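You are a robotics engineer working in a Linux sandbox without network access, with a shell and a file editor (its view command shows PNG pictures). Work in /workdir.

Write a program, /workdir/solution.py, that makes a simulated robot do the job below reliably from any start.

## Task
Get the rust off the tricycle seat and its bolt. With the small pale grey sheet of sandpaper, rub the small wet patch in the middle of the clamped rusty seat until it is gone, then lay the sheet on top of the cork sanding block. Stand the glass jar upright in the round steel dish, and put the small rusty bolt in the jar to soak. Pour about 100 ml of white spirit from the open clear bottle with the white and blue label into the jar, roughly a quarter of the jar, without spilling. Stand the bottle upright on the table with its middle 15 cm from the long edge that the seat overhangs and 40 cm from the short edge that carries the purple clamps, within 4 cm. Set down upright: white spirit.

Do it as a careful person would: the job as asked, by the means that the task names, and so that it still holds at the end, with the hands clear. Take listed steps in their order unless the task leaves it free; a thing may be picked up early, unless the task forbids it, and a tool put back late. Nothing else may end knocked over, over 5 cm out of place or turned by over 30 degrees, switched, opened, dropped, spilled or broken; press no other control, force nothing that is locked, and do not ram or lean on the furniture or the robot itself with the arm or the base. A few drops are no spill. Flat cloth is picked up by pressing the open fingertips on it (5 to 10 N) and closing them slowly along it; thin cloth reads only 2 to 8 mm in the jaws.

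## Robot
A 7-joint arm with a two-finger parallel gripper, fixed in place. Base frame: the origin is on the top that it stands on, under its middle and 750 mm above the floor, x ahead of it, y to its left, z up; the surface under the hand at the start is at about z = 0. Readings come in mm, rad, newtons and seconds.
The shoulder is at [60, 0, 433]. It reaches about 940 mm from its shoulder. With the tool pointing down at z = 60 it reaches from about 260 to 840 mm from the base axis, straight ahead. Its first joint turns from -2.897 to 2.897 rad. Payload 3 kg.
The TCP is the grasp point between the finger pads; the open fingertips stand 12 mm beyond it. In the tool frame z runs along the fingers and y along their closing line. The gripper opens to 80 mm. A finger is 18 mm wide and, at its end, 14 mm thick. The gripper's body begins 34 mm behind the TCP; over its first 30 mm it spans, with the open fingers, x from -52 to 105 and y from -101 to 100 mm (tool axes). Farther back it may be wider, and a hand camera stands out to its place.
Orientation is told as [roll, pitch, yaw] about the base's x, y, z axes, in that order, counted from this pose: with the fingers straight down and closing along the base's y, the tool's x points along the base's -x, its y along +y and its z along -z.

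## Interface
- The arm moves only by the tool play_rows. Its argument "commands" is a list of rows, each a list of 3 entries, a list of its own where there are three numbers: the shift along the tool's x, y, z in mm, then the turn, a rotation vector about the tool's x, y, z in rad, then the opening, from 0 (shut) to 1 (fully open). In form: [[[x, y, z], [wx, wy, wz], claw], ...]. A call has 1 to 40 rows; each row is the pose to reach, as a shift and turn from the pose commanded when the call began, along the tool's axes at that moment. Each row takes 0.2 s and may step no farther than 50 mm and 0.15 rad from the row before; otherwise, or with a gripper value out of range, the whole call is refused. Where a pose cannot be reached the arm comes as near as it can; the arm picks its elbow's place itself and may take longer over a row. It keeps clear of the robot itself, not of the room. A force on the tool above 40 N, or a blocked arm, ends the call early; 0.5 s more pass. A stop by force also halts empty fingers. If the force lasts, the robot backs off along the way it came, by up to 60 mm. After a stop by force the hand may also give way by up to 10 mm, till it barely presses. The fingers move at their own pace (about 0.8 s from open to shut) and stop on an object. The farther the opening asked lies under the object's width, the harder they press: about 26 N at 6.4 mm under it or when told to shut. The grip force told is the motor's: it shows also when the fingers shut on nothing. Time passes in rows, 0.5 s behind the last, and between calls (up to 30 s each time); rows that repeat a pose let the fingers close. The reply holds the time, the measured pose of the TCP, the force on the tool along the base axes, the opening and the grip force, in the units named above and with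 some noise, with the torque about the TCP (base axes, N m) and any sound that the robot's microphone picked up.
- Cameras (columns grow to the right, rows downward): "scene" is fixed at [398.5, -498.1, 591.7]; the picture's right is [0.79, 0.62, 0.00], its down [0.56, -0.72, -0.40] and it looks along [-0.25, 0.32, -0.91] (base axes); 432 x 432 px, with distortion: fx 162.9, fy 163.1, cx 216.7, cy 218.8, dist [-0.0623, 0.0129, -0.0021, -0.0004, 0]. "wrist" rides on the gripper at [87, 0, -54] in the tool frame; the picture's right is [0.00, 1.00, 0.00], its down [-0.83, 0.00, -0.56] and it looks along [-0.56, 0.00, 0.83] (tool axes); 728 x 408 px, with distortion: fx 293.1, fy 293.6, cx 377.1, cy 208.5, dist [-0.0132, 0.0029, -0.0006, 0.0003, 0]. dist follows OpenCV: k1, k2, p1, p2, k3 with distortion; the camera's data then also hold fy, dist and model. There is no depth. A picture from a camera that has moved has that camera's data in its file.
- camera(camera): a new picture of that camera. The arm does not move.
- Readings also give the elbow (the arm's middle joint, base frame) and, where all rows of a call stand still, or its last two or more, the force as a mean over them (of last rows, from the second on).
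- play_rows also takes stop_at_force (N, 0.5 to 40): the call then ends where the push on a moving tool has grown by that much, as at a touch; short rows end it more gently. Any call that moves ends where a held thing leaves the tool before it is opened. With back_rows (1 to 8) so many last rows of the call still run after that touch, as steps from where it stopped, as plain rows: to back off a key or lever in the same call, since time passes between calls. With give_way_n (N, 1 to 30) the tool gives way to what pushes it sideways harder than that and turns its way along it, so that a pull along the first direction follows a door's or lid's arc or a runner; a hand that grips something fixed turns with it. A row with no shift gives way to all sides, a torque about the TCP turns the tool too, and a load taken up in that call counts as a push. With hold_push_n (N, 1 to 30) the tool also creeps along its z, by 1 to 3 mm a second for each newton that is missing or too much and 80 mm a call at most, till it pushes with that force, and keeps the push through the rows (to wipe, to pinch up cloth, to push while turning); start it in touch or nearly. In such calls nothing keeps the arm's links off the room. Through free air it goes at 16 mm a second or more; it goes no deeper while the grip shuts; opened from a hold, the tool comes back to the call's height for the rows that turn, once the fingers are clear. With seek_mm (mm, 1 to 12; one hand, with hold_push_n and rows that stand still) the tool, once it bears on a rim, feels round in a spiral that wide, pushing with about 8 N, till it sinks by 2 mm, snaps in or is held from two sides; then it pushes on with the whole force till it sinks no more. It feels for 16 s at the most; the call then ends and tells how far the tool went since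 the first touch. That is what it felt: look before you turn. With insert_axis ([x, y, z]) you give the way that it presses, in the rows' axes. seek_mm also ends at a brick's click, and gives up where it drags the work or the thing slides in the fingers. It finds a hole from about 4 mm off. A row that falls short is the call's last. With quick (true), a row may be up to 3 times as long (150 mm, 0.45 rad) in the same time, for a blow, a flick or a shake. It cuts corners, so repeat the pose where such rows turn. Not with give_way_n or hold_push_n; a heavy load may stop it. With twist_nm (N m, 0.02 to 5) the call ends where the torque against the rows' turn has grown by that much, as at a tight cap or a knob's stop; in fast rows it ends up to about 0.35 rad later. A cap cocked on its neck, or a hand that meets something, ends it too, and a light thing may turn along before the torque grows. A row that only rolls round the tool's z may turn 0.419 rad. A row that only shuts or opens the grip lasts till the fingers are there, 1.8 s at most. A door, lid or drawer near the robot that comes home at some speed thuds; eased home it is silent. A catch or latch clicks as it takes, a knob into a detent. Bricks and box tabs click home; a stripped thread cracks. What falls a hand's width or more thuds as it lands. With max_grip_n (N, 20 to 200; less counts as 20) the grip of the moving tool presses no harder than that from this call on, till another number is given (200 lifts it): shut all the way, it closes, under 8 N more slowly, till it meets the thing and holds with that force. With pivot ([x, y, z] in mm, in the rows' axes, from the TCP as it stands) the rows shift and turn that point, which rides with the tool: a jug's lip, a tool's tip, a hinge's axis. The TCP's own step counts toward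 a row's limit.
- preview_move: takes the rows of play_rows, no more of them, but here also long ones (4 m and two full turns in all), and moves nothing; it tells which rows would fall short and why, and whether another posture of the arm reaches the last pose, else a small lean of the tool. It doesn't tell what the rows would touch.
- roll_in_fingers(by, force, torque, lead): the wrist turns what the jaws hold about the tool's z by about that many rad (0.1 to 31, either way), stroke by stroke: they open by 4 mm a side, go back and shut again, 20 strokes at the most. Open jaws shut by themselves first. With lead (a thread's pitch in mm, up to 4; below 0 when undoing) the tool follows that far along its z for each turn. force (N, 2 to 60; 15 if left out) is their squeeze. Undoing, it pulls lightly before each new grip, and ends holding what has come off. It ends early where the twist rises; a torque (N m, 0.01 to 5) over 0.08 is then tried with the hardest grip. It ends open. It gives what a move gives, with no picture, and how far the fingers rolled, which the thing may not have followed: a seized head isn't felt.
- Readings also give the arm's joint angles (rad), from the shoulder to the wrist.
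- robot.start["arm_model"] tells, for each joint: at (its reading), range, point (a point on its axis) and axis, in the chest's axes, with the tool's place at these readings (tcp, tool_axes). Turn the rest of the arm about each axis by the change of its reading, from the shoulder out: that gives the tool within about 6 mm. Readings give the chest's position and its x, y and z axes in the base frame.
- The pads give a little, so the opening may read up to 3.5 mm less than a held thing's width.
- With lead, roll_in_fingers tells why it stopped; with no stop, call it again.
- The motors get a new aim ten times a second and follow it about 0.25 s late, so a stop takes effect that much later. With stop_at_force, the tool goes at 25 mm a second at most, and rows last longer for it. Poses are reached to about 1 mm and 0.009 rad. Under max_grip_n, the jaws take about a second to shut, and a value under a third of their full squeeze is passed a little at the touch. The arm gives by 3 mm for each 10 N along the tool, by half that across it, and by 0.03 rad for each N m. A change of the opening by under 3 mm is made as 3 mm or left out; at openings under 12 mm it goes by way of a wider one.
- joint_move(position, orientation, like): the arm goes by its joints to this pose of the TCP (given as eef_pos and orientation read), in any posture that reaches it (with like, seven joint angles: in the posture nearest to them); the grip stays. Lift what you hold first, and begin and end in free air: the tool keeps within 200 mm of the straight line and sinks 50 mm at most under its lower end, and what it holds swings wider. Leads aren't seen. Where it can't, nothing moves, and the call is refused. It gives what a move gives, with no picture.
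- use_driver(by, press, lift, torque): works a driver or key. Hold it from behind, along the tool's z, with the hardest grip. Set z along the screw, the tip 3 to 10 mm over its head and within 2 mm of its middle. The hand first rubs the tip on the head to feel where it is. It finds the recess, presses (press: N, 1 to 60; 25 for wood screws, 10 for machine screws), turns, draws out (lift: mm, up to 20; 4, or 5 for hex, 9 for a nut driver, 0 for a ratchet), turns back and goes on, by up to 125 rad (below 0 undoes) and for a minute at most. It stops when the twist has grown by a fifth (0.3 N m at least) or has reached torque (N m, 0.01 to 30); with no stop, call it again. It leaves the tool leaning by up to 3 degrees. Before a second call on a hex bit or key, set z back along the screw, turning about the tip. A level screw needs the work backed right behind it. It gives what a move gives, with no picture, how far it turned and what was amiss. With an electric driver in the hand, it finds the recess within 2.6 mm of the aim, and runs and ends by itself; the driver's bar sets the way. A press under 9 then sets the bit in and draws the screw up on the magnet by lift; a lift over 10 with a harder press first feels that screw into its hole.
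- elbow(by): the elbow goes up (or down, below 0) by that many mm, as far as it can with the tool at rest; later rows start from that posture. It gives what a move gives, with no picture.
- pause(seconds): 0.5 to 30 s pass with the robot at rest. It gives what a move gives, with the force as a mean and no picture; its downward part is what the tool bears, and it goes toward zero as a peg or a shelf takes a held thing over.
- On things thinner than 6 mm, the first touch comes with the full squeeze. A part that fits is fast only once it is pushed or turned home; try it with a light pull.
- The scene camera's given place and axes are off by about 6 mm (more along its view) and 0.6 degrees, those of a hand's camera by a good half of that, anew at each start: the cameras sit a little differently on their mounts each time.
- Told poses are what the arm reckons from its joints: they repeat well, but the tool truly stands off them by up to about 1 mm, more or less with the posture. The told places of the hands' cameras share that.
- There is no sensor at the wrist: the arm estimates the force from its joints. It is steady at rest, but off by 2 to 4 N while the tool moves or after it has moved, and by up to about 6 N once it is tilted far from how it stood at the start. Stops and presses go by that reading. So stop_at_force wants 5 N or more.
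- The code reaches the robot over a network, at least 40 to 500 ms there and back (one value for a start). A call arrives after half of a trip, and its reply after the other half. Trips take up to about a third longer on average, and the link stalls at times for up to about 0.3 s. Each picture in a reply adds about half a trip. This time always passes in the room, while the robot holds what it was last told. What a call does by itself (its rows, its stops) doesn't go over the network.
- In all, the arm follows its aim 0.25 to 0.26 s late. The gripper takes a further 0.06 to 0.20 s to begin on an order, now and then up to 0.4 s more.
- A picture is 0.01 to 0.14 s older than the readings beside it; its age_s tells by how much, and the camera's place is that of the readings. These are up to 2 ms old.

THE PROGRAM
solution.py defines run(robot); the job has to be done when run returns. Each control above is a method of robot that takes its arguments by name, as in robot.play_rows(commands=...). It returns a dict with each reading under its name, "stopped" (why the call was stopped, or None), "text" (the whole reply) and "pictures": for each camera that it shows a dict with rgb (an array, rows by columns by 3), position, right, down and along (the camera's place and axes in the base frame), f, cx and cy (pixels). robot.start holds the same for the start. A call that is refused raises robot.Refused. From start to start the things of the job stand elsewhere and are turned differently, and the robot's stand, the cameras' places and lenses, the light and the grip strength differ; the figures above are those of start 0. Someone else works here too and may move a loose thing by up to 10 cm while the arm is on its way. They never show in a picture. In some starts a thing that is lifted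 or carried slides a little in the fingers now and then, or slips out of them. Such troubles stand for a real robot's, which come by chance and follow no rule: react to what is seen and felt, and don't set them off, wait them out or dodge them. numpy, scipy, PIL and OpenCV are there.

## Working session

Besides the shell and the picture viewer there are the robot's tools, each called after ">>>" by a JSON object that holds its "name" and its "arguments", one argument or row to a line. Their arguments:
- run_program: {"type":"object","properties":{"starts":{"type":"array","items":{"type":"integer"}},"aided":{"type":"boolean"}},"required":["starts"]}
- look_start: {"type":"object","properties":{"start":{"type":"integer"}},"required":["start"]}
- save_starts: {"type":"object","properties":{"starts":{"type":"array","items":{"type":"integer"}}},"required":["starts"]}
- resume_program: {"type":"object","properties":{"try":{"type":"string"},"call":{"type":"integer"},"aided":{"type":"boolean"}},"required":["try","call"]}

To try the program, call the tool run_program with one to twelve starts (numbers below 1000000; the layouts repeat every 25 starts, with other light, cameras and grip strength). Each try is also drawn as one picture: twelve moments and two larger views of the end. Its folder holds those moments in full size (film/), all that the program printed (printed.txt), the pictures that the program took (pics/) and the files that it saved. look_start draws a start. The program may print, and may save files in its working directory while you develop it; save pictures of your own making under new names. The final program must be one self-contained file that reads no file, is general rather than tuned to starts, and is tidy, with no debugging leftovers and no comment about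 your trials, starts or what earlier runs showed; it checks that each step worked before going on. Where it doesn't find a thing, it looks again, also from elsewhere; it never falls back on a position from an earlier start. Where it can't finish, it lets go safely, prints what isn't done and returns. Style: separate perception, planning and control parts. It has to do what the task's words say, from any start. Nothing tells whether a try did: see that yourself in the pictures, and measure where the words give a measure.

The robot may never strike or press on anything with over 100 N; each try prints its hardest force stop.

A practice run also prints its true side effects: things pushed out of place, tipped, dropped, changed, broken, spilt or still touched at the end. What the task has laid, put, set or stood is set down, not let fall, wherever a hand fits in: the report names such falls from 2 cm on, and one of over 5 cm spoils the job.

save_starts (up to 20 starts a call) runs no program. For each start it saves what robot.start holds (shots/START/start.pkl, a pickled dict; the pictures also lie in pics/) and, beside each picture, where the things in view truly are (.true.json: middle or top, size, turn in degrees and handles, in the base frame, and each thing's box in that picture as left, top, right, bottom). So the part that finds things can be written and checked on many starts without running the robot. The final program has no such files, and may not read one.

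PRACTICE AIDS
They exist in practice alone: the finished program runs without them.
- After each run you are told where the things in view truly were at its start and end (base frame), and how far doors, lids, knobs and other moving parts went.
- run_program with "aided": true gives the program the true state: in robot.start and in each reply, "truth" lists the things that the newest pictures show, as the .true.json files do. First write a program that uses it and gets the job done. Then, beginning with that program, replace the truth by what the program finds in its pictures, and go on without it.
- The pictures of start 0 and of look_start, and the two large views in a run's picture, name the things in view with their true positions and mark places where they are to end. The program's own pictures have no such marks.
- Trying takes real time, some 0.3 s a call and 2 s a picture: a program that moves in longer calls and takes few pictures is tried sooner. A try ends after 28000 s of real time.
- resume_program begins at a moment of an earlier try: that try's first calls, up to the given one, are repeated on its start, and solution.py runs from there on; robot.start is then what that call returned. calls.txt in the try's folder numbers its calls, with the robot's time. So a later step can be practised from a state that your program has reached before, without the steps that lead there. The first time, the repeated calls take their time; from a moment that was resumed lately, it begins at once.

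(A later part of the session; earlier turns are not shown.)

```bash
cd /workdir; cat src/d_find.py src/g_scene.py
```

```text
def filtered(image, kernel):
    return cv2.filter2D(np.asarray(image, np.float32), -1, kernel.astype(np.float32), borderType=cv2.BORDER_CONSTANT)


class Overhead:
    """What some views show on level planes, as maps over a grid, and how well shapes fit there."""

    def __init__(self, views, grid, reliefs=()):
        self.views, self.grid, self.reliefs = views, grid, reliefs
        self.allowed, self.favour = np.ones(grid.shape, bool), 0.0
        self.maps = {}

    def best(self, score):
        """The allowed place with the highest score, and that score."""
        return self.grid.best(np.where(self.allowed, score + self.favour, -1))

    def level(self, z, tolerance=10.0):
        """Near 1 where stereo finds a surface at this height, near -1 where it finds another, else 0."""
        if (z, tolerance) not in self.maps:
            points = self.grid.at(z)
            gaps = np.array([np.abs(relief.heights(points) - z) for relief in self.reliefs]).reshape(-1, *self.grid.shape)
            agree, differ = (gaps <= tolerance).sum(0), (gaps > tolerance).sum(0)
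            self.maps[z, tolerance] = (agree - differ) / (agree + differ + 0.5)
        return self.maps[z, tolerance]

    def doubt(self, z, region):
        """How firmly stereo denies a surface at this height over the region."""
        return np.maximum(-filtered(self.level(z), region / region.sum()), 0)

    def fused(self, z, measure):
        """The views' weighted mean of a measure on the plane z, and where that plane is seen."""
        if (z, measure) not in self.maps:
            points = self.grid.at(z)
            total, weight = 0.0, np.full(self.grid.shape, 1e-9)
            for view in self.views:
                steepness = (view.place[2] - z) / np.linalg.norm(points - view.place, axis=2)
                share = view.sees(points) * (steepness > 0.2) * steepness * view.sharpness(points) ** 2
                if share.any():
                    total, weight = total + share * measure(view, points, self.grid.cell), weight + share
            self.maps[z, measure] = total / weight, weight > 1e-6
        return self.maps[z, measure]

    def distances(self, radius, half=(0.0, 0.0), yaw=0.0, rim=25.0):
        """A stencil of distances from the outline of a circle or rectangle."""
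        stencil = Grid(np.zeros(2), radius + np.hypot(*half) + rim, self.grid.cell)
        return Solid(np.zeros(2), radius, np.inf, half, yaw).distance(stencil.at(0))

    def outline(self, z, distances):
        """For each cell, from 0 to 1: how much of the outline shows as edges, if its middle lies there."""
        edges, seen = self.fused(z, edge_directions)
        band = np.exp(-0.5 * (distances / max(self.grid.cell, 1.0)) ** 2)
        along_x, along_y = np.gradient(distances, self.grid.cell)
        normals = band * (along_x + 1j * along_y) ** 2 / band.sum()
        agreement = filtered(edges.real, normals.real) + filtered(edges.imag, normals.imag)
        return agreement / np.maximum(filtered(seen, band / band.sum()), 0.7)

    def mean(self, z, measure, region):
        values, seen = self.fused(z, measure)
        usual = np.median(values[seen]) if seen.any() else 0.0
        return usual + filtered((values - usual) * seen, region) / np.maximum(filtered(seen, region), 0.3 * region.sum())

    def contrast(self, z, measure, distances, side=True):
        """How much a measure inside the outline exceeds that next to it."""
        return self.mean(z, measure, distances < -1) - self.mean(z, measure, (distances > 2) & (distances < 12) & side)

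    def circles(self, heights_and_radii):
        return np.mean([self.outline(z, self.distances(r, rim=8)) for z, r in heights_and_radii], 0)

    def best_turned(self, score):
        """Place, yaw and score of the best fit of a shape that may be turned any way."""
        def fits(yaws):
            return max(((*self.best(score(yaw)), yaw) for yaw in yaws), key=lambda fit: fit[1])
        place, best, yaw = fits(fits(around(48)[:24])[2] + np.arange(-4, 5) * DEG)
        return place, yaw, best


def edge_directions(view, points, cell):
    """Edges as complex numbers with twice their normal's angle; strong and faint ones count alike."""
    layers = blur(view.sample(np.dstack([view.shade, 1.5 * view.tint]), points), 0.7)
    along_x, along_y = np.gradient(layers, axis=(0, 1))
    slopes = (along_x + 1j * along_y) / np.minimum(view.sharpness(points) * cell, 1.5)[..., None]
    return (slopes ** 2).sum(2) / ((np.abs(slopes) ** 2).sum(2) + 0.03 ** 2)


def brightness(view, points, cell):
    return view.sample(view.shade, points)


def greyness(view, points, cell):
    """Blue against red: low on wood, rust and cork."""
    return view.sample(view.tint, points) @ [-1.0, 1.0]


def redness(view, points, cell):
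    return view.sample(view.tint, points)[..., 0]


def purple(view, points, cell):
    red, blue = np.moveaxis(view.sample(view.tint, points), -1, 0)
    return (red > 0.15) & (blue > 0.06) & (red > blue - 0.1)


def speckle(view, points, cell):
    """Fine detail that runs in no direction."""
    return np.minimum(np.sqrt(view.sample(cv2.cornerMinEigenVal(view.shade, 5), points)), 0.05)


def spot_darkness(view, points, cell):
    shade = view.sample(view.shade, points)
    size = int(16 / cell) | 1
    surround = cv2.morphologyEx(blur(shade, 1 / cell), cv2.MORPH_CLOSE,
                                cv2.getStructuringElement(cv2.MORPH_ELLIPSE, (size, size)))
    return np.minimum(surround - shade, 0.7)


def find_jar(overhead, foot=0.0):
    rim, bands = (overhead.circles([(foot + z, radius) for z, radius in rings]) for rings in (JAR_RIM, JAR_BANDS))
    place, score = overhead.best(0.6 * rim + 0.4 * bands)
    return Solid(at_height(place, foot), JAR_RADIUS, foot + JAR_HEIGHT), score


def find_dish(overhead):
    rim = overhead.circles([(DISH_HEIGHT, DISH_RADIUS)])
    steel = overhead.contrast(DISH_HEIGHT, greyness, overhead.distances(DISH_RADIUS))
    place, score = overhead.best(rim + 0.3 * np.clip(steel, 0, 0.5))
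    return Solid(place, DISH_RADIUS, DISH_HEIGHT, wall=5.0), score


def find_bottle(overhead):
    label = overhead.circles([(LABEL_TOP, BOTTLE_RADIUS + 0.5)])
    ring = overhead.distances(RING_RADIUS - 1.5)
    red = overhead.mean(RING_HEIGHT, redness, np.abs(ring) < 2) - overhead.mean(RING_HEIGHT, redness, ring < -5)
    neck = overhead.circles([(RING_HEIGHT, RING_RADIUS), (BOTTLE_HEIGHT, BOTTLE_NECK - 0.5)])
    place, score = overhead.best(0.5 * label + 0.4 * neck + 0.3 * np.minimum(red, 0.5))
    return Solid(place, BOTTLE_RADIUS, BOTTLE_HEIGHT), score


def find_block(overhead):
    half, top = np.array(BLOCK_SIZE[:2]) / 2, BLOCK_SIZE[2]

    def score(yaw):
        shape = overhead.distances(0, half, yaw)
        return (overhead.outline(top, shape) + 20 * overhead.contrast(top, speckle, shape)
                - overhead.doubt(top, shape < 0))
    place, yaw, best = overhead.best_turned(score)
    return Solid(place, 0.0, top, half, yaw), best


def find_sheet(overhead, foot=0.0):
    half = np.array(SHEET_SIZE) / 2

    def score(yaw):
        shape = overhead.distances(0, half, yaw)
        along_x, along_y = np.gradient(shape)
        sides = np.rint((np.arctan2(along_y, along_x) - yaw) / (np.pi / 2)) % 4
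        grey = np.sort([overhead.contrast(foot, greyness, shape, sides == side) for side in range(4)], 0)[:2].mean(0)
        dark = np.maximum(-overhead.contrast(foot, brightness, shape) - 0.25, 0)
        return overhead.outline(foot, shape) + 2.5 * np.minimum(grey, 0.15) - dark - overhead.doubt(foot, shape < 0)
    place, yaw, best = overhead.best_turned(score)
    return Solid(at_height(place, foot), 0.0, foot + 1, half, yaw), best


def correlation(image, template, window):
    """How well the template, within a window, explains the image round each cell; faint likenesses count less."""
    window = window / window.sum()
    template = template - (template * window).sum()
    spread = filtered(image ** 2, window) - filtered(image, window) ** 2
    return filtered(image, template * window) / np.sqrt((template ** 2 * window).sum() * (spread.clip(0) + 0.08 ** 2))


def bolt_likeness(view, middles, axes):
    """For each axis, from head to tip, and each of some middles close together: how like a bolt it looks there."""
    cell, middle = 0.7, middles.mean((0, 1))
    across = np.linalg.svd((middle - view.place)[None])[2][1:]
    plane, stencil = Grid(np.zeros(2), 40, cell), Grid(np.zeros(2), 24, cell).xy
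    dark, red = (measure(view, middle + plane.xy @ across, cell) for measure in (brightness, redness))
    image = np.minimum((np.median(dark) - dark).clip(0) + 2 * np.abs(red - np.median(red)), 0.9)
    cells = np.moveaxis(((middles - middle) @ across.T - plane.corner) / cell, -1, 0)
    scores = []
    for axis in axes @ across.T:
        spheres = [(-12.5, 5.4)] + [(offset, 3.0) for offset in np.linspace(-10, 13, 12)]
        outside = np.min([np.linalg.norm(stencil - offset * axis, axis=2) - radius for offset, radius in spheres], 0)
        template = blur(outside < 0, max(0.8 / view.sharpness(middle) / cell, 0.7))
        scores.append(ndimage.map_coordinates(correlation(image, template, outside < 6), cells, order=1))
    return np.array(scores)


def fit_bolt(overhead, near, lying):
    grid = Grid(near, 13, 0.7)
    middles, axes = (grid.at(4.0), heading(around(24))) if lying else (grid.at(BOLT_HEIGHT / 2), UP[None])
    middle = middles.mean((0, 1))
    views = [view for view in overhead.views if view.sees(middle + cylinder(7, [0])).all()]
    views = sorted(views, key=lambda view: np.linalg.norm(view.place - middle))[:5]
    if not views:
        return None, -1.0
    scores = np.sort([bolt_likeness(view, middles, axes) for view in views], 0)[-3:].mean(0)
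    axis = axes[scores.max((1, 2)).argmax()]
    place, score = grid.best(scores.max(0))
    if lying:
        return Solid(place, 6.0, 10.0, (BOLT_HEIGHT / 2 - 6, 0.0), float(bearing(axis))), score - 0.05
    return Solid(place, 6.0, BOLT_HEIGHT), score


def find_bolt(overhead):
    """Tries the bolt's silhouette, standing and lying, on the darkest small spots."""
    disc, fits = overhead.distances(3.0, rim=3) <= 0, []
    doubt = overhead.doubt(0.0, overhead.distances(25.0) < 0)
    for lying, heights, count in ((False, (2.0, 11.0, 20.0), 20), (True, (4.0,), 8)):
        dark = np.mean([overhead.mean(z, spot_darkness, disc) for z in heights], 0) - doubt
        for _ in range(count):
            near, _ = overhead.best(dark)
            fits.append(fit_bolt(overhead, near, lying))
            dark[np.linalg.norm(overhead.grid.xy - near[:2], axis=2) < 15] = -1
    bolt, score = max(fits, key=lambda fit: fit[1])
    return bolt or Solid(near, 6.0, BOLT_HEIGHT), score
class Scene:
    """What is known of the bench: it is built from survey views and kept up to date from near views."""

    FINDERS = {"bottle": (find_bottle, 0.42), "dish": (find_dish, 0.52), "jar": (find_jar, 0.39),
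               "block": (find_block, 0.72), "sheet": (find_sheet, 0.62), "bolt": (find_bolt, 0.74)}
    NEAR, BERTH = 170.0, 16.0

    def __init__(self):
        self.mount = np.zeros(6)
        self.views, self.pairs, self.reliefs = [], [], []
        self.things, self.unsure = {}, set()
        self.middle = self.clamps = self.corner = self.seat = self.clutter = None

    def add(self, views):
        """Takes in survey views; each makes a stereo pair with the next."""
        self.views += views
        self.pairs += zip(views, views[1:])

    def sketch(self, start):
        """Sets the middle of the area that the clamps and the large things take."""
        overhead = Overhead(self.views, Grid(start, 680, 4.0))
        clamps, score = find_clamps(overhead)
        places = [clamps if score > 0.4 else start, start]
        for name in ("dish", "bottle"):
            finder, enough = self.FINDERS[name]
            thing, score = finder(overhead)
            places += [thing.place] * (score > 0.8 * enough)
        self.middle = at_height((np.min(places, 0) + np.max(places, 0)) / 2, 0)

    def build(self):
        """Makes out everything anew from all survey views; tells whether the corner and the seat are found."""
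        self.mount = find_mount(self.views, Grid(self.middle, 350, 1.5))
        for view in self.views:
            view.correct(self.mount)
        self.reliefs = [Relief(*pair) for pair in self.pairs]
        self.clamps, clamps_score = find_clamps(Overhead(self.views, Grid(self.middle, 600, 5.0)))
        overhead = Overhead(self.views, Grid(self.clamps, 520, 3.0), self.reliefs)
        self.corner, corner_score = find_corner(overhead, self.clamps)
        seat, seat_score = find_seat(overhead, self.clamps)
        self.seat = Solid(seat, 85.0, SEAT_TOP)
        self.things, self.unsure, self.clutter = {}, set(), None
        overhead = Overhead(self.views, Grid(self.middle, 500, 2.5), self.reliefs)
        for name, (finder, enough) in self.FINDERS.items():
            if name == "sheet":
                self.clutter = Clutter(self.reliefs, self.middle, self.corner, [STAND_PLATE, *self.things.values()])
            overhead.allowed = self.room_for(name, overhead.grid.at(0))
            self.things[name], score = finder(overhead)
            if score < enough:
                self.unsure.add(name)
        return clamps_score > 0.4 and corner_score > 0.2 and 0.8 < seat_score < 1.6

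    def obstacles(self, *but):
        solids = {"seat": self.seat, "clutter": self.clutter, **self.things}
        return [replace(solid, radius=self.BERTH) if name == "bolt" else solid
                for name, solid in solids.items() if name not in but]

    def room_for(self, name, points):
        """Where on the bench the middle of a thing can lie."""
        room = (self.corner.inside(points) > 5) & (STAND_PLATE.distance(points) > 0) & (self.seat.distance(points) > 0)
        if self.clutter is not None:
            room &= self.clutter.distance(points + UP * Clutter.IGNORED) > -1
        for other, thing in self.things.items():
            if other != name and other not in self.unsure and {name, other} != {"jar", "dish"}:
                room &= replace(thing, wall=np.inf).distance(points) > 0
        return room

    def supports(self, name):
        """The heights on which a thing may rest, each with what it then rests on."""
        rests = {"jar": [(DISH_FLOOR, self.things["dish"])],
                 "sheet": [(BLOCK_SIZE[2], self.things["block"]), (SEAT_TOP, self.seat)]}
        return [(0.0, None)] + rests.get(name, [])

    def look_for(self, name, view, near):
        """Finds a thing in a near view, round a place, and keeps it; returns None if it is not there."""
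        finder, enough = self.FINDERS[name]
        if name != "bottle":
            view.hide(self.things["bottle"].place + cylinder(BOTTLE_RADIUS + 3, (0, LABEL_TOP)))
        overhead = Overhead([view], Grid(near, self.NEAR, 1.25))
        ground, fits, known = overhead.grid.at(0), [], self.things[name].place
        if name not in self.unsure:
            overhead.favour = 0.3 * enough * (np.linalg.norm(ground[..., :2] - known[:2], axis=2) < 30)
        for foot, support in self.supports(name):
            if support is None:
                overhead.allowed = self.room_for(name, ground)
                if name == "jar":
                    overhead.allowed &= np.linalg.norm(ground - self.things["dish"].place, axis=2) > DISH_RADIUS
                fits.append(finder(overhead))
            else:
                overhead.allowed = replace(support, wall=np.inf).distance(ground) < 0
                fits += [finder(overhead, foot)] if overhead.allowed.any() else []
        thing, score = max(fits, key=lambda fit: fit[1])
        if score < enough:
            return None
        self.things[name] = thing
        self.unsure.discard(name)
        return thing

    def expect(self, name, foot):
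        """Notes a thing as resting on a point, till it is seen."""
        thing = self.things[name]
        self.things[name] = replace(thing, place=foot, top=thing.top + foot[2] - thing.place[2])

    def lose(self, name, near):
        self.expect(name, at_height(near, 0))
        self.unsure.add(name)

    def places_to_search(self, name):
        """Where a thing was last seen, and then places all over the open bench, the nearest first."""
        last = self.things[name].place
        spots = Grid(self.middle, 400, 200).at(0).reshape(-1, 3)
        spots = spots[(self.corner.inside(spots) > -20) & (self.clutter.distance(spots + UP * Clutter.IGNORED) > -1)
                      & (STAND_PLATE.distance(spots * [1, 1, 0]) > -50)]
        return [last, last, *sorted(spots, key=lambda spot: apart(spot, last))]

    def free_spot(self, near, radius, within, *but):
        """A place close to another where a round thing has room on the bench."""
        spots = Grid(near, within, within / 5).at(0).reshape(-1, 3)
        spots = spots[np.linalg.norm(spots[:, :2] - near[:2], axis=1) <= within + 1e-6]
        solids = [replace(thing, wall=np.inf) for name, thing in self.things.items() if name not in but]
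        gaps = [solid.distance(spots) for solid in solids + [self.seat, STAND_PLATE]]
        gaps += [self.clutter.distance(spots + UP * Clutter.IGNORED), self.corner.inside(spots)]
        room = np.minimum(np.min(gaps, 0), radius + 20)
        return spots[np.argmax(room - 0.1 * np.linalg.norm(spots[:, :2] - near[:2], axis=1))]

    @property
    def bottle_goal(self):
        return self.corner.spot(GOAL_FROM_LONG_EDGE, GOAL_FROM_SHORT_EDGE)
```

```bash
cd /workdir; cat src/s_scout.py src/t_job.py
```

```text
class Scout:
    """Moves the hand's camera about till the scene is made out, and brings the hand to things."""

    LOOKS = {"bottle": (130, 270), "dish": (20, 260), "jar": (70, 220), "block": (30, 210), "sheet": (0, 190),
             "bolt": (15, 190)}

    def __init__(self, arm, planner, scene):
        self.arm, self.planner, self.scene = arm, planner, scene
        self.hold = None

    @property
    def load(self):
        return finger_spheres(self.arm.width) if self.hold is None else self.hold.spheres

    def obstacles(self, *but):
        return self.scene.obstacles(*but, self.hold and self.hold.NAME)

    def view(self):
        view = View(self.arm.picture(), self.arm.place, self.arm.axes, self.arm.width)
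        view.correct(self.scene.mount)
        return view

    def view_past_load(self):
        view = self.view()
        if self.hold:
            view.hide(view.at_hand(self.hold.bulk))
        return view

    def go(self, ways):
        """Brings the hand to the beginning of the best route; returns the way's index and that route."""
        way, plan = self.planner.choose(self.arm.pose, self.arm.joints, ways)
        self.arm.enter(plan, **(self.hold.PACE if self.hold else {}))
        return way, plan.route

    def can_go(self, ways):
        try:
            return bool(self.planner.choose(self.arm.pose, self.arm.joints, ways))
        except NoWay:
            return False

    def survey_along(self, ways):
        """Adds a view from each pose of a route to the survey, if the arm can get there."""
        try:
            _, route = self.go(ways)
        except NoWay:
            return
        views = [self.view()]
        for tool_pose in route[1:]:
            self.arm.move(tool_pose)
            views.append(self.view())
        self.scene.add(views)

    def survey(self):
        scene = self.scene
        self.survey_along(panorama(self.arm.place))
        scene.sketch(self.arm.place)
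        for turn in np.array([-60, 60, 180]) * DEG:
            self.survey_along(stereo_look(scene.middle, outward(scene.middle) + turn, [400], []))
        scene.build()
        targets = [scene.things["dish"].place, scene.things["bottle"].place]
        for turn in np.array([0, 60, -60]) * DEG:
            for target in [*targets, scene.seat.place]:
                yaw = bearing(target - scene.middle) + turn
                self.survey_along(stereo_look(target, yaw, [280, 340, 400], self.obstacles()))
            if scene.build():
                break
        else:
            raise Trouble("the seat and the bench's edges are not to be made out")

    def look_from(self, target, distance, elevations=(56, 42, 28), used=()):
        self.go(near_look(target, distance, elevations, self.obstacles(), self.load, used, 14 * DEG * bool(self.hold)))

    def find(self, name, near):
        """Looks for a thing round a place, from where the hand is and past what it holds."""
        return self.scene.look_for(name, self.view_past_load(), near)

    def locate(self, name):
        """Looks for a thing from near by: where it was, from another side, and then all over the bench."""
        self.scene.unsure.add(name)
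        if self.hold and self.hold.UPRIGHT:
            raise Trouble(f"the {name} is not to be seen past the {self.hold.NAME}")
        height, distance = self.LOOKS[name]
        for place in self.scene.places_to_search(name):
            try:
                self.look_from(place + UP * height, distance, used=[self.arm.angles[0]])
            except NoWay:
                continue
            if self.find(name, place):
                return self.scene.things[name]
        raise Lost(f"the {name} is not to be seen")

    def see(self, name):
        """Finds a thing again: from where the hand is, or else from elsewhere."""
        return self.find(name, self.scene.things[name].place) or self.locate(name)

    def approach(self, name, ways_to):
        """Goes to where a route to a thing begins, and fits the route to what is seen from there."""
        for _ in range(5):
            planned = self.scene.things[name]
            way, route = self.go(ways_to(planned))
            seen = self.find(name, planned.place)
            if seen is None:
                self.locate(name)
            elif (np.linalg.norm(seen.place - planned.place) < 10 and abs(seen.top - planned.top) < 1
                  and abs(np.sin(seen.yaw - planned.yaw)) < 0.12):
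                return way, shifted(route, seen.place - planned.place)
        raise Trouble(f"the {name} is not where it is looked for")
class Pouring:
    """Tips the held bottle over the jar, and tells from the shore line in it how much has run out."""

    VOLUMES = np.arange(2.5, 700, 2.5)
    PLAY = np.array([2.5, 1.2, 2.0, 1e-3, 0.04, 0.015])
    CLEAR_SHORE = 0.4

    def __init__(self, arm, scout):
        self.arm, self.scout = arm, scout
        self.full = self.left = self.lay_path = None
        self.tilt, self.head = 0.0, 3.0

    def tip(self, tilt, turn=0.06):
        waypoints, self.tilt = self.lay_path().between(self.tilt, tilt), tilt
        self.arm.move(waypoints, step=15, turn=turn)

    def gauge(self, tilts, least, most):
        """The volume in the bottle and how clearly it shows; the tilts end before one at which it would run out."""
        hold, views = self.scout.hold, []
        volumes = self.VOLUMES[(self.VOLUMES >= least) & (self.VOLUMES <= most)]
        volume, clearness = 0.0, 0.0
        for tilt in tilts:
            if len(views) > 1 and clearness > self.CLEAR_SHORE and volume > Liquid(tilt).kept(1.0):
                break
            self.tip(tilt)
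            self.arm.pause(1.0)
            views.append(self.scout.view())
            bottle, _ = fit_bottle(views, hold.bottle, self.PLAY)
            evidence = np.mean([shore_evidence(view, bottle, volumes) for view in views], 0)
            volume, clearness = volumes[evidence.argmax()], evidence.max()
        hold.bottle = bottle
        return volume, clearness

    def pour_once(self, wanted):
        """Lets most of what is too much in the bottle run out, and measures what is left."""
        aim = wanted + 0.12 * (self.left - wanted)
        tilt = min(tilt_keeping(aim, self.head), PourPath.TILTS[-1])
        self.tip(min(tilt_keeping(self.left, 2.0), tilt))
        self.tip(tilt, 0.0025)
        self.arm.pause(4.0)
        expected = min(Liquid(tilt).kept(self.head), self.left)
        tilts = tilt_keeping(expected, 0.0) - np.array([2, 6, 10]) * DEG
        volume, clearness = self.gauge(tilts, Liquid(tilt).kept(-2.0) - 10, self.left + 8)
        self.left = volume if clearness > 0.5 * self.CLEAR_SHORE else expected
        self.head = min(np.arange(0, 10, 0.25), key=lambda head: abs(Liquid(tilt).kept(head) - self.left))

    def run(self, lay_path):
        """The path is laid anew for each move, since the bottle may shift in the fingers."""
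        self.lay_path, self.tilt = lay_path, 0.0
        try:
            if self.full is None:
                self.full = self.left = self.gauge(np.array([76, 82, 86, 88]) * DEG, 50, 450)[0]
            wanted = max(self.full - POUR_VOLUME, 0.0)
            for _ in range(6):
                if self.left < wanted + 6:
                    break
                self.pour_once(wanted)
        finally:
            self.tip(0.0)
        if abs(self.full - self.left - POUR_VOLUME) > 25:
            raise Trouble(f"about {self.full - self.left:.0f} ml have run out")


class Job:
    """The steps of the job. Each can be begun again from wherever trouble has left things."""

    ATTEMPTS = 4
    THIN_REST = 0.5

    def __init__(self, robot):
        self.troubles = (Trouble, robot.Refused)
        self.arm, self.scene = Arm(robot), Scene()
        self.scout = Scout(self.arm, Planner(Kinematics(robot.start)), self.scene)
        self.pouring = Pouring(self.arm, self.scout)
        self.patch = None

    @property
    def steps(self):
        return [("finding the things on the bench", self.scout.survey),
                ("rubbing the wet patch off the seat", self.rub_patch),
                ("laying the sheet on the block", self.lay_sheet),
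                ("standing the jar in the dish", self.stand_jar),
                ("putting the bolt in the jar", self.soak_bolt),
                ("pouring the white spirit into the jar", self.pour),
                ("standing the bottle at its place", self.stand_bottle)]

    def run(self):
        for number, (_, step) in enumerate(self.steps):
            if not self.attempt(self.clear_doubts, step):
                self.attempt(self.let_go)
                print("Not done:", "; ".join(words for words, _ in self.steps[number:]))
                return
        print("The job is done.")

    def attempt(self, *steps):
        for _ in range(self.ATTEMPTS):
            try:
                for step in steps:
                    step()
                return True
            except self.troubles as trouble:
                print("Trouble:", trouble)
                if isinstance(trouble, Lost):
                    break
                self.recover(trouble)
        return False

    def clear_doubts(self):
        """Looks for the things whose place is not sure; what has to stay upright is set down first."""
        for name in [name for name in self.scene.things if name in self.scene.unsure]:
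            if self.scout.hold and self.scout.hold.UPRIGHT:
                self.let_go()
            self.scout.locate(name)

    def holds_still(self):
        hold = self.scout.hold
        return hold is not None and hold.WIDTHS[0] <= self.arm.width <= hold.WIDTHS[1]

    def check_grip(self):
        if not self.holds_still():
            raise Trouble(f"the {self.scout.hold.NAME} is not in the fingers")

    def recover(self, trouble):
        """Notes a dead end, or a lost thing as lying somewhere under the hand, and backs the hand off."""
        arm, hold = self.arm, self.scout.hold
        try:
            if isinstance(trouble, FellShort):
                self.scout.planner.dead_ends.append(arm.joints)
            if isinstance(trouble, (FellShort, NoWay)):
                arm.raise_elbow()
            if hold is not None and not self.holds_still():
                self.scene.lose(hold.NAME, arm.place)
                self.scout.hold = None
                arm.grip(hold.OPENING)
            if self.scout.hold is None and arm.place[2] < 250:
                arm.follow(shifted(arm.pose, -60 * arm.axes[:, 2]), step=15)
            arm.follow(raised(arm.pose, np.clip(300 - arm.place[2], 0, 50)), step=15)
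        except self.troubles as trouble:
            print("Trouble in backing off:", trouble)

    def let_go(self):
        """Sets down what is held on a free part of the bench."""
        hold = self.scout.hold
        if hold is not None:
            nears = [within_reach(place, 420, 620) for place in (self.arm.place, self.scene.middle)]
            spots = [self.scene.free_spot(near, 60, within, hold.NAME) for near in nears for within in (250, 100)]
            self.set_down(self.scout.go([[hold.put(spot, self.scout.obstacles())] for spot in spots])[1])

    def pick(self, holds, then):
        """Takes a thing, unless it is held, in the hold that best suits the stages that follow."""
        if self.scout.hold is not None:
            return self.scout.hold
        arm, name = self.arm, holds[0].NAME
        arm.grip(holds[0].OPENING)

        def ways(thing):
            return [[hold.take(thing, self.scene.obstacles(name)), *then(hold)] for hold in holds]

        way, (_, near, grasp, lifted) = self.scout.approach(name, ways)
        hold = holds[way]
        arm.opening = hold.OPENING
        arm.move(near, step=25)
        if name == "sheet":
            arm.touch(grasp, 6)
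            openings = np.r_[np.arange(hold.OPENING, 12, -4.5), 0, 0, 0]
            arm.press([arm.pose] * len(openings), 7.0, openings)
        else:
            if name == "bottle":
                grasp = self.line_up(hold, grasp)
            if (arm.feel(grasp, 6.0, 8.0) or 0) > 4:
                self.scene.unsure.add(name)
                raise Trouble(f"the hand met something on its way to the {name}")
            arm.grip(hold.WIDTHS[1] + 4 if name != "bottle" else FULL_OPENING)
            arm.shut()
        self.scout.hold = hold
        self.check_grip()
        arm.move(raised(grasp, lifted[2] - grasp[2]), step=10)
        self.check_grip()
        return hold

    def line_up(self, hold, grasp):
        """Centres the open fingers on the bottle from right before it; returns the pose for the grasp."""
        view = self.scout.view()
        middle = grasp[:3] + axes_of(grasp) @ hold.bottle.middle
        guess = BottlePose((middle - view.hand_place) @ view.hand_axes, UP @ view.hand_axes)
        seen, score = fit_bottle([view], guess, np.array([1.0, 3.0, 3.0, 1e-3, 2e-3, 2e-3]))
        if score < 1.3:
            self.scene.unsure.add("bottle")
            raise Trouble("the bottle is not before the fingers")
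        shift = at_height(view.placed(seen).middle - middle, 0)
        self.arm.move(shifted(grasp, shift - heading(grasp[3]) * 55), step=15)
        return shifted(grasp, shift)

    def set_down(self, route):
        """Lowers what is held along a route till it rests, lets it go and draws the hand back."""
        arm, hold = self.arm, self.scout.hold
        _, near, down, *away = route
        arm.move(near, step=15)
        self.check_grip()
        foot = down[:3] - hold.at(np.zeros(3), down[3])[:3]
        if hold.NAME == "bolt":
            arm.feel(down, 4.0, 5.0)
        else:
            arm.touch(down)
        self.scout.hold = None
        self.scene.expect(hold.NAME, foot)
        if hold.NAME == "sheet":
            arm.press([arm.pose] * 12, 3.0, np.minimum(np.linspace(4, 1.2 * hold.OPENING, 12), hold.OPENING))
        else:
            arm.grip(hold.RELEASE_OPENING)
        arm.move(away[0], step=12)
        arm.move(away[1], step=25)

    def inspect_seat(self, target, used=()):
        self.scout.look_from(target, 165, (22, 27, 34, 45), used)
        return self.scout.view_past_load()

    def find_patch(self):
        used = []
        for _ in range(3):
            patch = Patch(self.inspect_seat(self.scene.seat.place, used), self.scene.seat.place)
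            if patch.contrast > Patch.PLAIN:
                return patch
            used.append(self.arm.angles[0])
        raise Trouble("the wet patch is not to be seen")

    def take_sheet(self):
        others, block = self.scene.obstacles, self.scene.things["block"]
        return self.pick(SheetHold.all(), lambda hold: [hold.wipe(self.patch.place, others("sheet", "seat")),
                                                        hold.lay(block, others("sheet", "block"))])

    def rub_patch(self):
        """The sheet rests on the liquid till it has soaked, goes round, and is drawn off slowly."""
        arm = self.arm
        self.patch = self.patch or self.find_patch()
        hold, spot = self.take_sheet(), self.patch.place
        for _ in range(3):
            _, (_, down, _, end, lifted) = self.scout.go([[hold.wipe(spot, self.scout.obstacles("seat"))]])
            arm.move(raised(down, 25), step=20)
            arm.touch(down, 8)
            arm.rub(np.vstack([[down] * 20, hold.circles(down), np.linspace(down, end, 56)]), 5.0)
            arm.move(lifted, step=15)
            self.check_grip()
            share, spot = self.patch.rest(self.inspect_seat(self.patch.place))
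            if share < self.THIN_REST:
                return
        print("A thin film is left on the seat that the sheet does not take up.")

    def lay_sheet(self):
        hold = self.take_sheet()
        self.set_down(self.scout.approach("block", lambda block: [[hold.lay(block, self.scout.obstacles("block"))]])[1])
        sheet = self.scout.see("sheet")
        if sheet.place[2] < BLOCK_SIZE[2] - 1 or self.scene.things["block"].distance(sheet.place - UP * 30) > -8:
            raise Trouble("the sheet does not lie well on the block")

    def make_room(self):
        """Moves the bolt aside if the jar, once in the dish, would leave the hand no way to it."""
        scout, things = self.scout, self.scene.things
        if scout.hold is None:
            jar = Solid(JarHold.spot(things["dish"], things["bolt"]), JAR_RADIUS + 10, DISH_FLOOR + JAR_HEIGHT)
            solids = scout.obstacles("bolt", "jar") + [jar]
            if not scout.can_go([[hold.take(things["bolt"], solids)] for hold in BoltHold.all()]):
                self.pick(BoltHold.all(), lambda hold: [])
        if isinstance(scout.hold, BoltHold):
            self.let_go()
            scout.see("bolt")

    def stand_jar(self):
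        things = self.scene.things

        def into(dish, hold):
            return [hold.put(hold.spot(dish, things["bolt"]), self.scene.obstacles("jar"))]

        self.make_room()
        hold = self.pick(JarHold.all(), lambda hold: into(things["dish"], hold))
        self.set_down(self.scout.approach("dish", lambda dish: [into(dish, hold)])[1])
        if apart(self.scout.see("jar").place, things["dish"].place) > DISH_RADIUS - JAR_RADIUS:
            raise Trouble("the jar does not stand in the dish")

    def soak_bolt(self):
        self.pick(BoltHold.all(), lambda hold: [])
        self.set_down(self.scout.approach("jar", lambda jar: [
            [hold.drop(jar, self.scout.obstacles("jar"))] for hold in BoltHold.all()])[1])
        self.scout.see("jar")
        del self.scene.things["bolt"]

    def bottle_stages(self, hold):
        scene = self.scene
        spot = scene.free_spot(scene.bottle_goal, BOTTLE_RADIUS, 18, "bottle")
        return [hold.pour(scene.things["jar"], scene.obstacles("bottle", "jar")), hold.put(spot, scene.obstacles("bottle"))]

    def pour(self):
        hold = self.pick(BottleHold.all(), self.bottle_stages)
        _, route = self.scout.go([self.bottle_stages(hold)])
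        self.check_grip()
        yaw, side = route[0, 3], np.sign(route[1, 5] - route[0, 5])
        self.pouring.run(partial(PourPath, hold, self.scene.things["jar"], yaw, side, self.scout.obstacles("jar")))

    def stand_bottle(self):
        hold = self.pick(BottleHold.all(), lambda hold: self.bottle_stages(hold)[1:])
        self.set_down(self.scout.go([self.bottle_stages(hold)[1:]])[1])
        if apart(self.scout.see("bottle").place, self.scene.bottle_goal) > GOAL_TOLERANCE:
            raise Trouble("the bottle does not stand at its place")


def run(robot):
    Job(robot).run()
```

```bash
cd /workdir; cat src/p_plan.py; cat src/k_kin.py
```

```text
def finger_spheres(opening):
    """The two fingers, as (x, y, z, radius) in tool axes."""
    return np.array([(0, side * (opening / 2 + y), z, radius) for side in (-1, 1)
                     for y, z, radius in ((7, 3, 10), (11, -13, 11), (20, -26, 11))], float)


@dataclass
class Stage:
    """Alternative routes for one piece of work, with what is carried and what is in the way."""
    routes: np.ndarray
    solids: list
    costs: np.ndarray = 0.0
    load: np.ndarray = field(default_factory=lambda: finger_spheres(FULL_OPENING))
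    heights: tuple = (0.0, 200.0, 350.0)
    margin: float = 25.0
    may_jump: bool = True
    touched: list = field(default_factory=list)
    release: int = -1
    load_after: np.ndarray = None

    @property
    def on_the_way(self):
        """Things that a route may touch are kept clear of on the way to it."""
        return replace(self, solids=self.solids + self.touched)


@dataclass
class Plan:
    """A chosen route and the way to it: by the transit's waypoints, or by the joints to entry."""
    index: int
    route: np.ndarray
    posture: np.ndarray
    mark: float = 0.0
    transit: np.ndarray = None
    entry: np.ndarray = None
    before: "Plan" = None


def hand_spheres():
    """The gripper, its camera and the arm's last link, as (x, y, z, radius) in tool axes."""
    body = [(x * side, y, z, 0) for x, z in ((24, -34), (30, -70), (30, -105))
            for side in (-1, 1) for y in np.linspace(-101, 101, 9)]
    camera = [(x, y, z, 0) for x in (60, 110) for y in (-18, 18) for z in (-50, -85)]
    box = [(-52, y, z, 0) for y in (-20, 20) for z in (-50, -85)]
    link = [(0, 0, -130, 48), (0, 0, -170, 50), (0, -60, -132, 32), (0, 0, -225, 55)]
    return np.array(body + camera + box + link, float)


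def least_distance(points, centres, radii):
    """From each point to the nearest of some spheres, for many postures at once."""
    return (np.linalg.norm(points[:, :, None] - centres[:, None], axis=3) - radii).min(2)


class Planner:
    """Chooses routes and postures that keep the arm in reach, off its joint ends and off the room."""

    HAND = hand_spheres()
    # Spheres by their offsets along the fifth and sixth joint's axes, or the second's, and their radii.
    FOREARM = np.array([(0, 0, 58), (0, 75, 55), (-90, 70, 35), (-90, 0, 45), (-180, 30, 60), (-270, 0, 65), (-360, 0, 70)])
    SHOULDER = np.array([(offset, 90) for offset in (-75, -37, 0, 37, 75)])
    LEAST_CLEARANCE = 3.0
    JUMP_HEIGHT = 360.0
    HIGH_REACH = (320.0, 720.0)
    BEAM = 12
    GOOD_MARK = 1.1

    def __init__(self, kinematics):
        self.kin = kinematics
        self.dead_ends = []

    def clearance(self, q, stage):
        """The least distance of the arm, the hand and its load from the room and from the robot itself."""
        tcp, tool, points, axes = self.kin.forward(q)
        spheres = np.vstack([self.HAND, stage.load])
        hand = tcp[:, None] + spheres[:, :3] @ tool.transpose(0, 2, 1)
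        forearm = points[:, 4, None] + self.FOREARM[:, :2] @ axes[:, 4:6]
        centres, radii = np.concatenate([hand, forearm], 1), np.r_[spheres[:, 3], self.FOREARM[:, 2]]
        load = slice(len(self.HAND), len(spheres))
        distance = centres[..., 2].copy()
        distance[:, load] = least_distance(hand[:, load], forearm, self.FOREARM[:, 2])
        shoulder = points[:, 1, None] + self.SHOULDER[:, :1] * axes[:, 1, None]
        distance = np.minimum(distance, least_distance(centres, shoulder, self.SHOULDER[:, 1]))
        for solid in [*stage.solids, STAND_PLATE, STAND_MAST, ARM_TRUNK]:
            distance = np.minimum(distance, solid.distance(centres))
        return (distance - radii).min(1)

    def rate(self, q, stage):
        """A mark of up to 1 for each posture; at 0 or below it cannot be used."""
        room = (self.clearance(q, stage) - self.LEAST_CLEARANCE) / stage.margin
        off_dead_ends = [5 * np.abs(q - end)[:, 1:].max(1) - 0.5 for end in self.dead_ends]
        return np.min([room, self.kin.ease(q), *off_dead_ends], 0).clip(max=1)

    def trace(self, q, routes, stage, usable=True, leaving=False):
        """Follows the routes from postures q; returns the last postures and marks, -inf where it does not go.

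        When leaving, the first stretch does not count as long as it gets no worse."""
        q, least, total, count = q.copy(), np.ones(len(q)) * usable, np.ones(len(q)), np.ones(len(q))
        leaving, best = np.full(len(q), leaving), self.rate(q, stage)
        for leg in range(routes.shape[1] - 1):
            first, change = routes[:, leg], routes[:, leg + 1] - routes[:, leg]
            steps = np.ceil(np.maximum(np.linalg.norm(change[:, :3], axis=1) / 25,
                                       np.abs(change[:, 3:]).max(1) / 0.15))
            for step in range(1, int(steps.max()) + 1):
                live = np.flatnonzero((least > 0) & (steps >= step))
                if len(live):
                    here = first[live] + change[live] * step / steps[live, None]
                    q[live], miss = self.kin.solve(q[live], here[:, :3], axes_of(here), 3)
                    marks = np.where(miss < 3, self.rate(q[live], stage), -np.inf)
                    best[live] = np.maximum(best[live], marks)
                    leaving[live] &= marks > best[live] - 0.05
                    least[live] = np.minimum(least[live], np.where(leaving[live], 1, marks))
                    total[live] += marks
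                    count[live] += 1
        least = np.minimum(least, best)
        return q, np.where(least > 0, 1 + 0.4 * np.log(least.clip(1e-3)) + 0.5 * total / count, -np.inf)

    def work_through(self, q, transits, routes, stage):
        """Traces the transits and then the routes, with the load left behind where it is released."""
        parts = [(transits, stage.on_the_way), (routes, stage)]
        if stage.load_after is not None:
            parts[1:] = [(routes[:, :stage.release + 1], stage),
                         (routes[:, stage.release:], replace(stage, load=stage.load_after))]
        marks = np.full(len(q), np.inf)
        for waypoints, part in parts:
            q, new_marks = self.trace(q, waypoints, part, marks > -np.inf, waypoints is transits)
            marks = np.minimum(marks, new_marks)
        return q, marks

    def swing(self, first, last, height, long_way):
        """Waypoints from pose to pose: up to a height, round the shoulder, and down."""
        hub = self.kin.shoulder[:2]
        ends = np.array([first, last])
        angles = bearing(ends[:, :2] - hub)
        twist = wrap(ends[1, 3] - ends[0, 3] - angles[1] + angles[0])
        ends[1, 3] = ends[0, 3] + angles[1] - angles[0] + twist - long_way * np.copysign(2 * np.pi, twist)
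        way = np.linspace(ends[0], ends[1], 6)
        radii = np.linspace(*np.linalg.norm(ends[:, :2] - hub, axis=1), 6)
        if height > ends[:, 2].min():
            radii = np.clip(radii, *self.HIGH_REACH)
        way[:, :2] = hub + radii[:, None] * heading(np.linspace(*angles, 6))[:, :2]
        way[:, 2] = np.maximum(way[:, 2], height)
        return np.vstack([ends[0], way, ends[1]])

    def by_rows(self, plans, stage):
        """All ways to go on from the end of one of the plans through a route of the stage."""
        options = []
        for plan, index, long_way in itertools.product(plans, range(len(stage.routes)), (0, 1)):
            first, last = plan.route[-1], stage.routes[index][0]
            for height in {max(height, min(first[2], last[2])) for height in stage.heights}:
                transit = self.swing(first, last, height, long_way)
                if abs(transit[-1, 3] - transit[0, 3]) < 1.7 * np.pi:
                    route = stage.routes[index] + (transit[-1] - last)
                    options.append(Plan(index, route, plan.posture, plan.mark, transit, before=plan))
        q, marks = self.work_through(*map(np.array, zip(*[(plan.posture, plan.transit, plan.route)
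                                                          for plan in options])), stage)
        for plan, posture, mark in zip(options, q, marks):
            change = np.abs(np.diff(plan.transit, axis=0))
            plan.posture = posture
            plan.mark += mark - change[:, :3].sum() / 8000 - change[:, 3:].sum() / 60
        return [plan for plan, mark in zip(options, marks) if mark > -np.inf]

    def aloft(self, poses, farther=0.0):
        """The poses, moved to where the arm is free to change its posture."""
        poses = poses.copy()
        outward = poses[..., :2] - self.kin.shoulder[:2]
        radius = np.linalg.norm(outward, axis=-1, keepdims=True)
        poses[..., :2] += outward * (np.clip(radius + farther, *self.HIGH_REACH) / radius - 1)
        poses[..., 2] = np.maximum(poses[..., 2], self.JUMP_HEIGHT)
        return poses

    def by_joints(self, start, stage):
        """All ways to rise, change posture high above the bench, and go down through a route."""
        here = start.route[-1]
        tops = [self.aloft(here, farther) for farther in (0, 100, 200)]
        ends = [np.r_[top[:4], lean, top[5]] for top in tops for lean in (here[4], 0.0)]
        rises = np.array([[here, via, end] for end in ends for via in (
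            np.r_[here[:2], end[2], here[3:]], here, np.r_[end[:2], here[2:]], np.r_[end[:2], here[2] + 40, end[3:]])])
        q, marks = self.trace(np.tile(start.posture, (len(rises), 1)), rises, stage.on_the_way, leaving=True)
        best = np.argmax(marks - 0.02 * np.arange(len(rises)))
        rise, risen, rise_mark = rises[best], q[best], marks[best]
        if rise_mark == -np.inf:
            return []
        routes = np.concatenate([stage.routes[:, :1], stage.routes], 1)
        routes[:, 0] = self.aloft(routes[:, 0])
        indices, entries = self.kin.postures(routes[:, 0])
        if not len(indices):
            return []
        q, marks = self.work_through(entries, routes[indices, :2], stage.routes[indices], stage)
        for share in np.linspace(0.1, 0.9, 9):
            marks[self.clearance(risen + share * (entries - risen), stage.on_the_way) < 20] = -np.inf
        effort = 0.25 + np.abs(entries - risen).sum(1) / 60 + max(0.8 - rise_mark, 0)
        return [Plan(index, routes[index], q[k], start.mark + marks[k] - effort[k], rise, entries[k], start)
                for k, index in enumerate(indices) if marks[k] > -np.inf]

    def search(self, start, stages):
        """How many of the stages can be done one after another, and the best plan for the last of them."""
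        beam = [start]
        for depth, stage in enumerate(stages):
            plans = self.by_rows(beam, stage)
            if stage.may_jump:
                plans += [plan for before in beam[:2] for plan in self.by_joints(before, stage)]
            if not plans:
                return depth, beam[0]
            costs = np.broadcast_to(stage.costs, len(stage.routes))
            for plan in plans:
                plan.mark -= costs[plan.index] + 0.5 * self.kin.swivel(plan.posture)[0]
            beam = []
            for plan in sorted(plans, key=lambda plan: -plan.mark):
                if len(beam) < self.BEAM and all(np.abs(plan.posture - kept.posture).max() > 0.25 for kept in beam):
                    beam.append(plan)
        return len(stages), beam[0]

    def choose(self, here, q, ways):
        """Of several ways, each a list of stages, the index of the best and the plan for its first stage."""
        start = Plan(-1, here[None], q)
        results = []
        for stages in ways:
            to_beat = self.GOOD_MARK * len(stages) - np.min(stages[0].costs)
            if any(depth == len(stages) and plan.mark > to_beat for depth, plan in results):
                break
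            results.append(self.search(start, stages))
        way = max(range(len(results)), key=lambda k: (results[k][0], results[k][1].mark))
        depth, plan = results[way]
        if depth == 0:
            raise NoWay("there is no clear way for the arm")
        while plan.before is not start:
            plan = plan.before
        return way, plan
class Kinematics:
    """Forward and inverse kinematics of the arm, for many postures at once."""

    STRAIGHT_ELBOW = 0.47

    def __init__(self, start):
        model = start["arm_model"]
        chest = np.array(start["chest axes"], float)
        origin = np.array(start["chest position"], float)
        self.home = np.array(model["at"], float)
        self.low, self.high = np.array(model["range"], float).T
        self.points = origin + np.array(model["point"]) @ chest
        self.axes = unit(np.array(model["axis"]) @ chest)
        self.tcp = origin + np.array(model["tcp"]) @ chest
        self.tool = Rotation.from_matrix((np.array(model["tool_axes"]) @ chest).T).as_matrix()
        self.shoulder = self.points[0]
        self.cross = np.array([np.cross(np.eye(3), a) for a in self.axes])

    def forward(self, q):
        """Returns TCP, tool axes, and each joint's point and axis."""
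        q = np.atleast_2d(q) - self.home
        count = len(q)
        rot, shift = np.tile(np.eye(3), (count, 1, 1)), np.zeros((count, 3))
        points, axes = np.empty((count, 7, 3)), np.empty((count, 7, 3))
        for j, cross in enumerate(self.cross):
            points[:, j] = rot @ self.points[j] + shift
            axes[:, j] = rot @ self.axes[j]
            angle = q[:, j, None, None]
            rot = rot @ (np.eye(3) + np.sin(angle) * cross + (1 - np.cos(angle)) * (cross @ cross))
            shift = points[:, j] - rot @ self.points[j]
        return rot @ self.tcp + shift, rot @ self.tool, points, axes

    def solve(self, q, place, axes, rounds=25, margin=0.0):
        """Damped least squares from postures q to the poses; returns postures and misses in mm."""
        q = np.array(np.atleast_2d(q), float)
        lever = 300.0
        for step in range(rounds + 1):
            tcp, tool, points, joint_axes = self.forward(q)
            error = np.hstack([(place - tcp) / lever, rotvec(axes @ tool.transpose(0, 2, 1))])
            miss = lever * np.linalg.norm(error, axis=1)
            if step == rounds or miss.max() < 0.05:
                return q, miss
            jac = np.concatenate([np.cross(joint_axes, tcp[:, None] - points) / lever, joint_axes], 2)
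            for _ in range(2):
                gram = jac.transpose(0, 2, 1) @ jac + 1e-3 * np.eye(6)
                change = (jac @ np.linalg.solve(gram, error[..., None]))[..., 0]
                blocked = (((q <= self.low + margin) & (change < 0))
                           | ((q >= self.high - margin) & (change > 0)))
                if not blocked.any():
                    break
                jac = jac * ~blocked[..., None]
            change /= np.maximum(1, np.abs(change).max(1, keepdims=True) / 0.5)
            q = np.clip(q + change, self.low + margin, self.high - margin)

    def ease(self, q):
        """1 or more where no joint is near its end and elbow and wrist are bent; 0 where that is lost."""
        slack = np.minimum(q - self.low, self.high - q).min(-1)
        return np.min([slack / 0.3, 0.1 + (q[:, 3] - self.STRAIGHT_ELBOW) / 0.5, 0.1 + q[:, 5] / 0.45], 0)

    def swivel(self, q):
        """0 with the elbow on top, 1 with the arm lying on its side."""
        return self.forward(q)[3][:, 3, 2] ** 2

    def postures(self, poses):
        """Several postures for each pose; returns the poses' indices and the postures."""
        arms = [(0.0, 0.3, 0.0), (-0.6, 0.3, 0.6), (0.6, 0.3, -0.6), (-0.9, 0.9, 1.3), (0.9, 0.9, -1.3)]
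        seeds = np.array([(*arm, 1.9, twist, 1.2, roll) for arm in arms for twist in (-1.6, 0.0, 1.6)
                          for roll in (-2.3, 0.6)])
        indices = np.repeat(np.arange(len(poses)), len(seeds))
        q = np.tile(seeds, (len(poses), 1))
        q[:, 0] += bearing(poses[indices, :3] - self.shoulder)
        q, miss = self.solve(q, poses[indices, :3], axes_of(poses[indices]), 30, 0.25)
        kept = []
        for k in np.flatnonzero(miss < 1):
            if all(indices[j] != indices[k] or np.abs(q[j] - q[k]).max() > 0.3 for j in kept[-len(seeds):]):
                kept.append(k)
        return indices[kept], q[kept]
```

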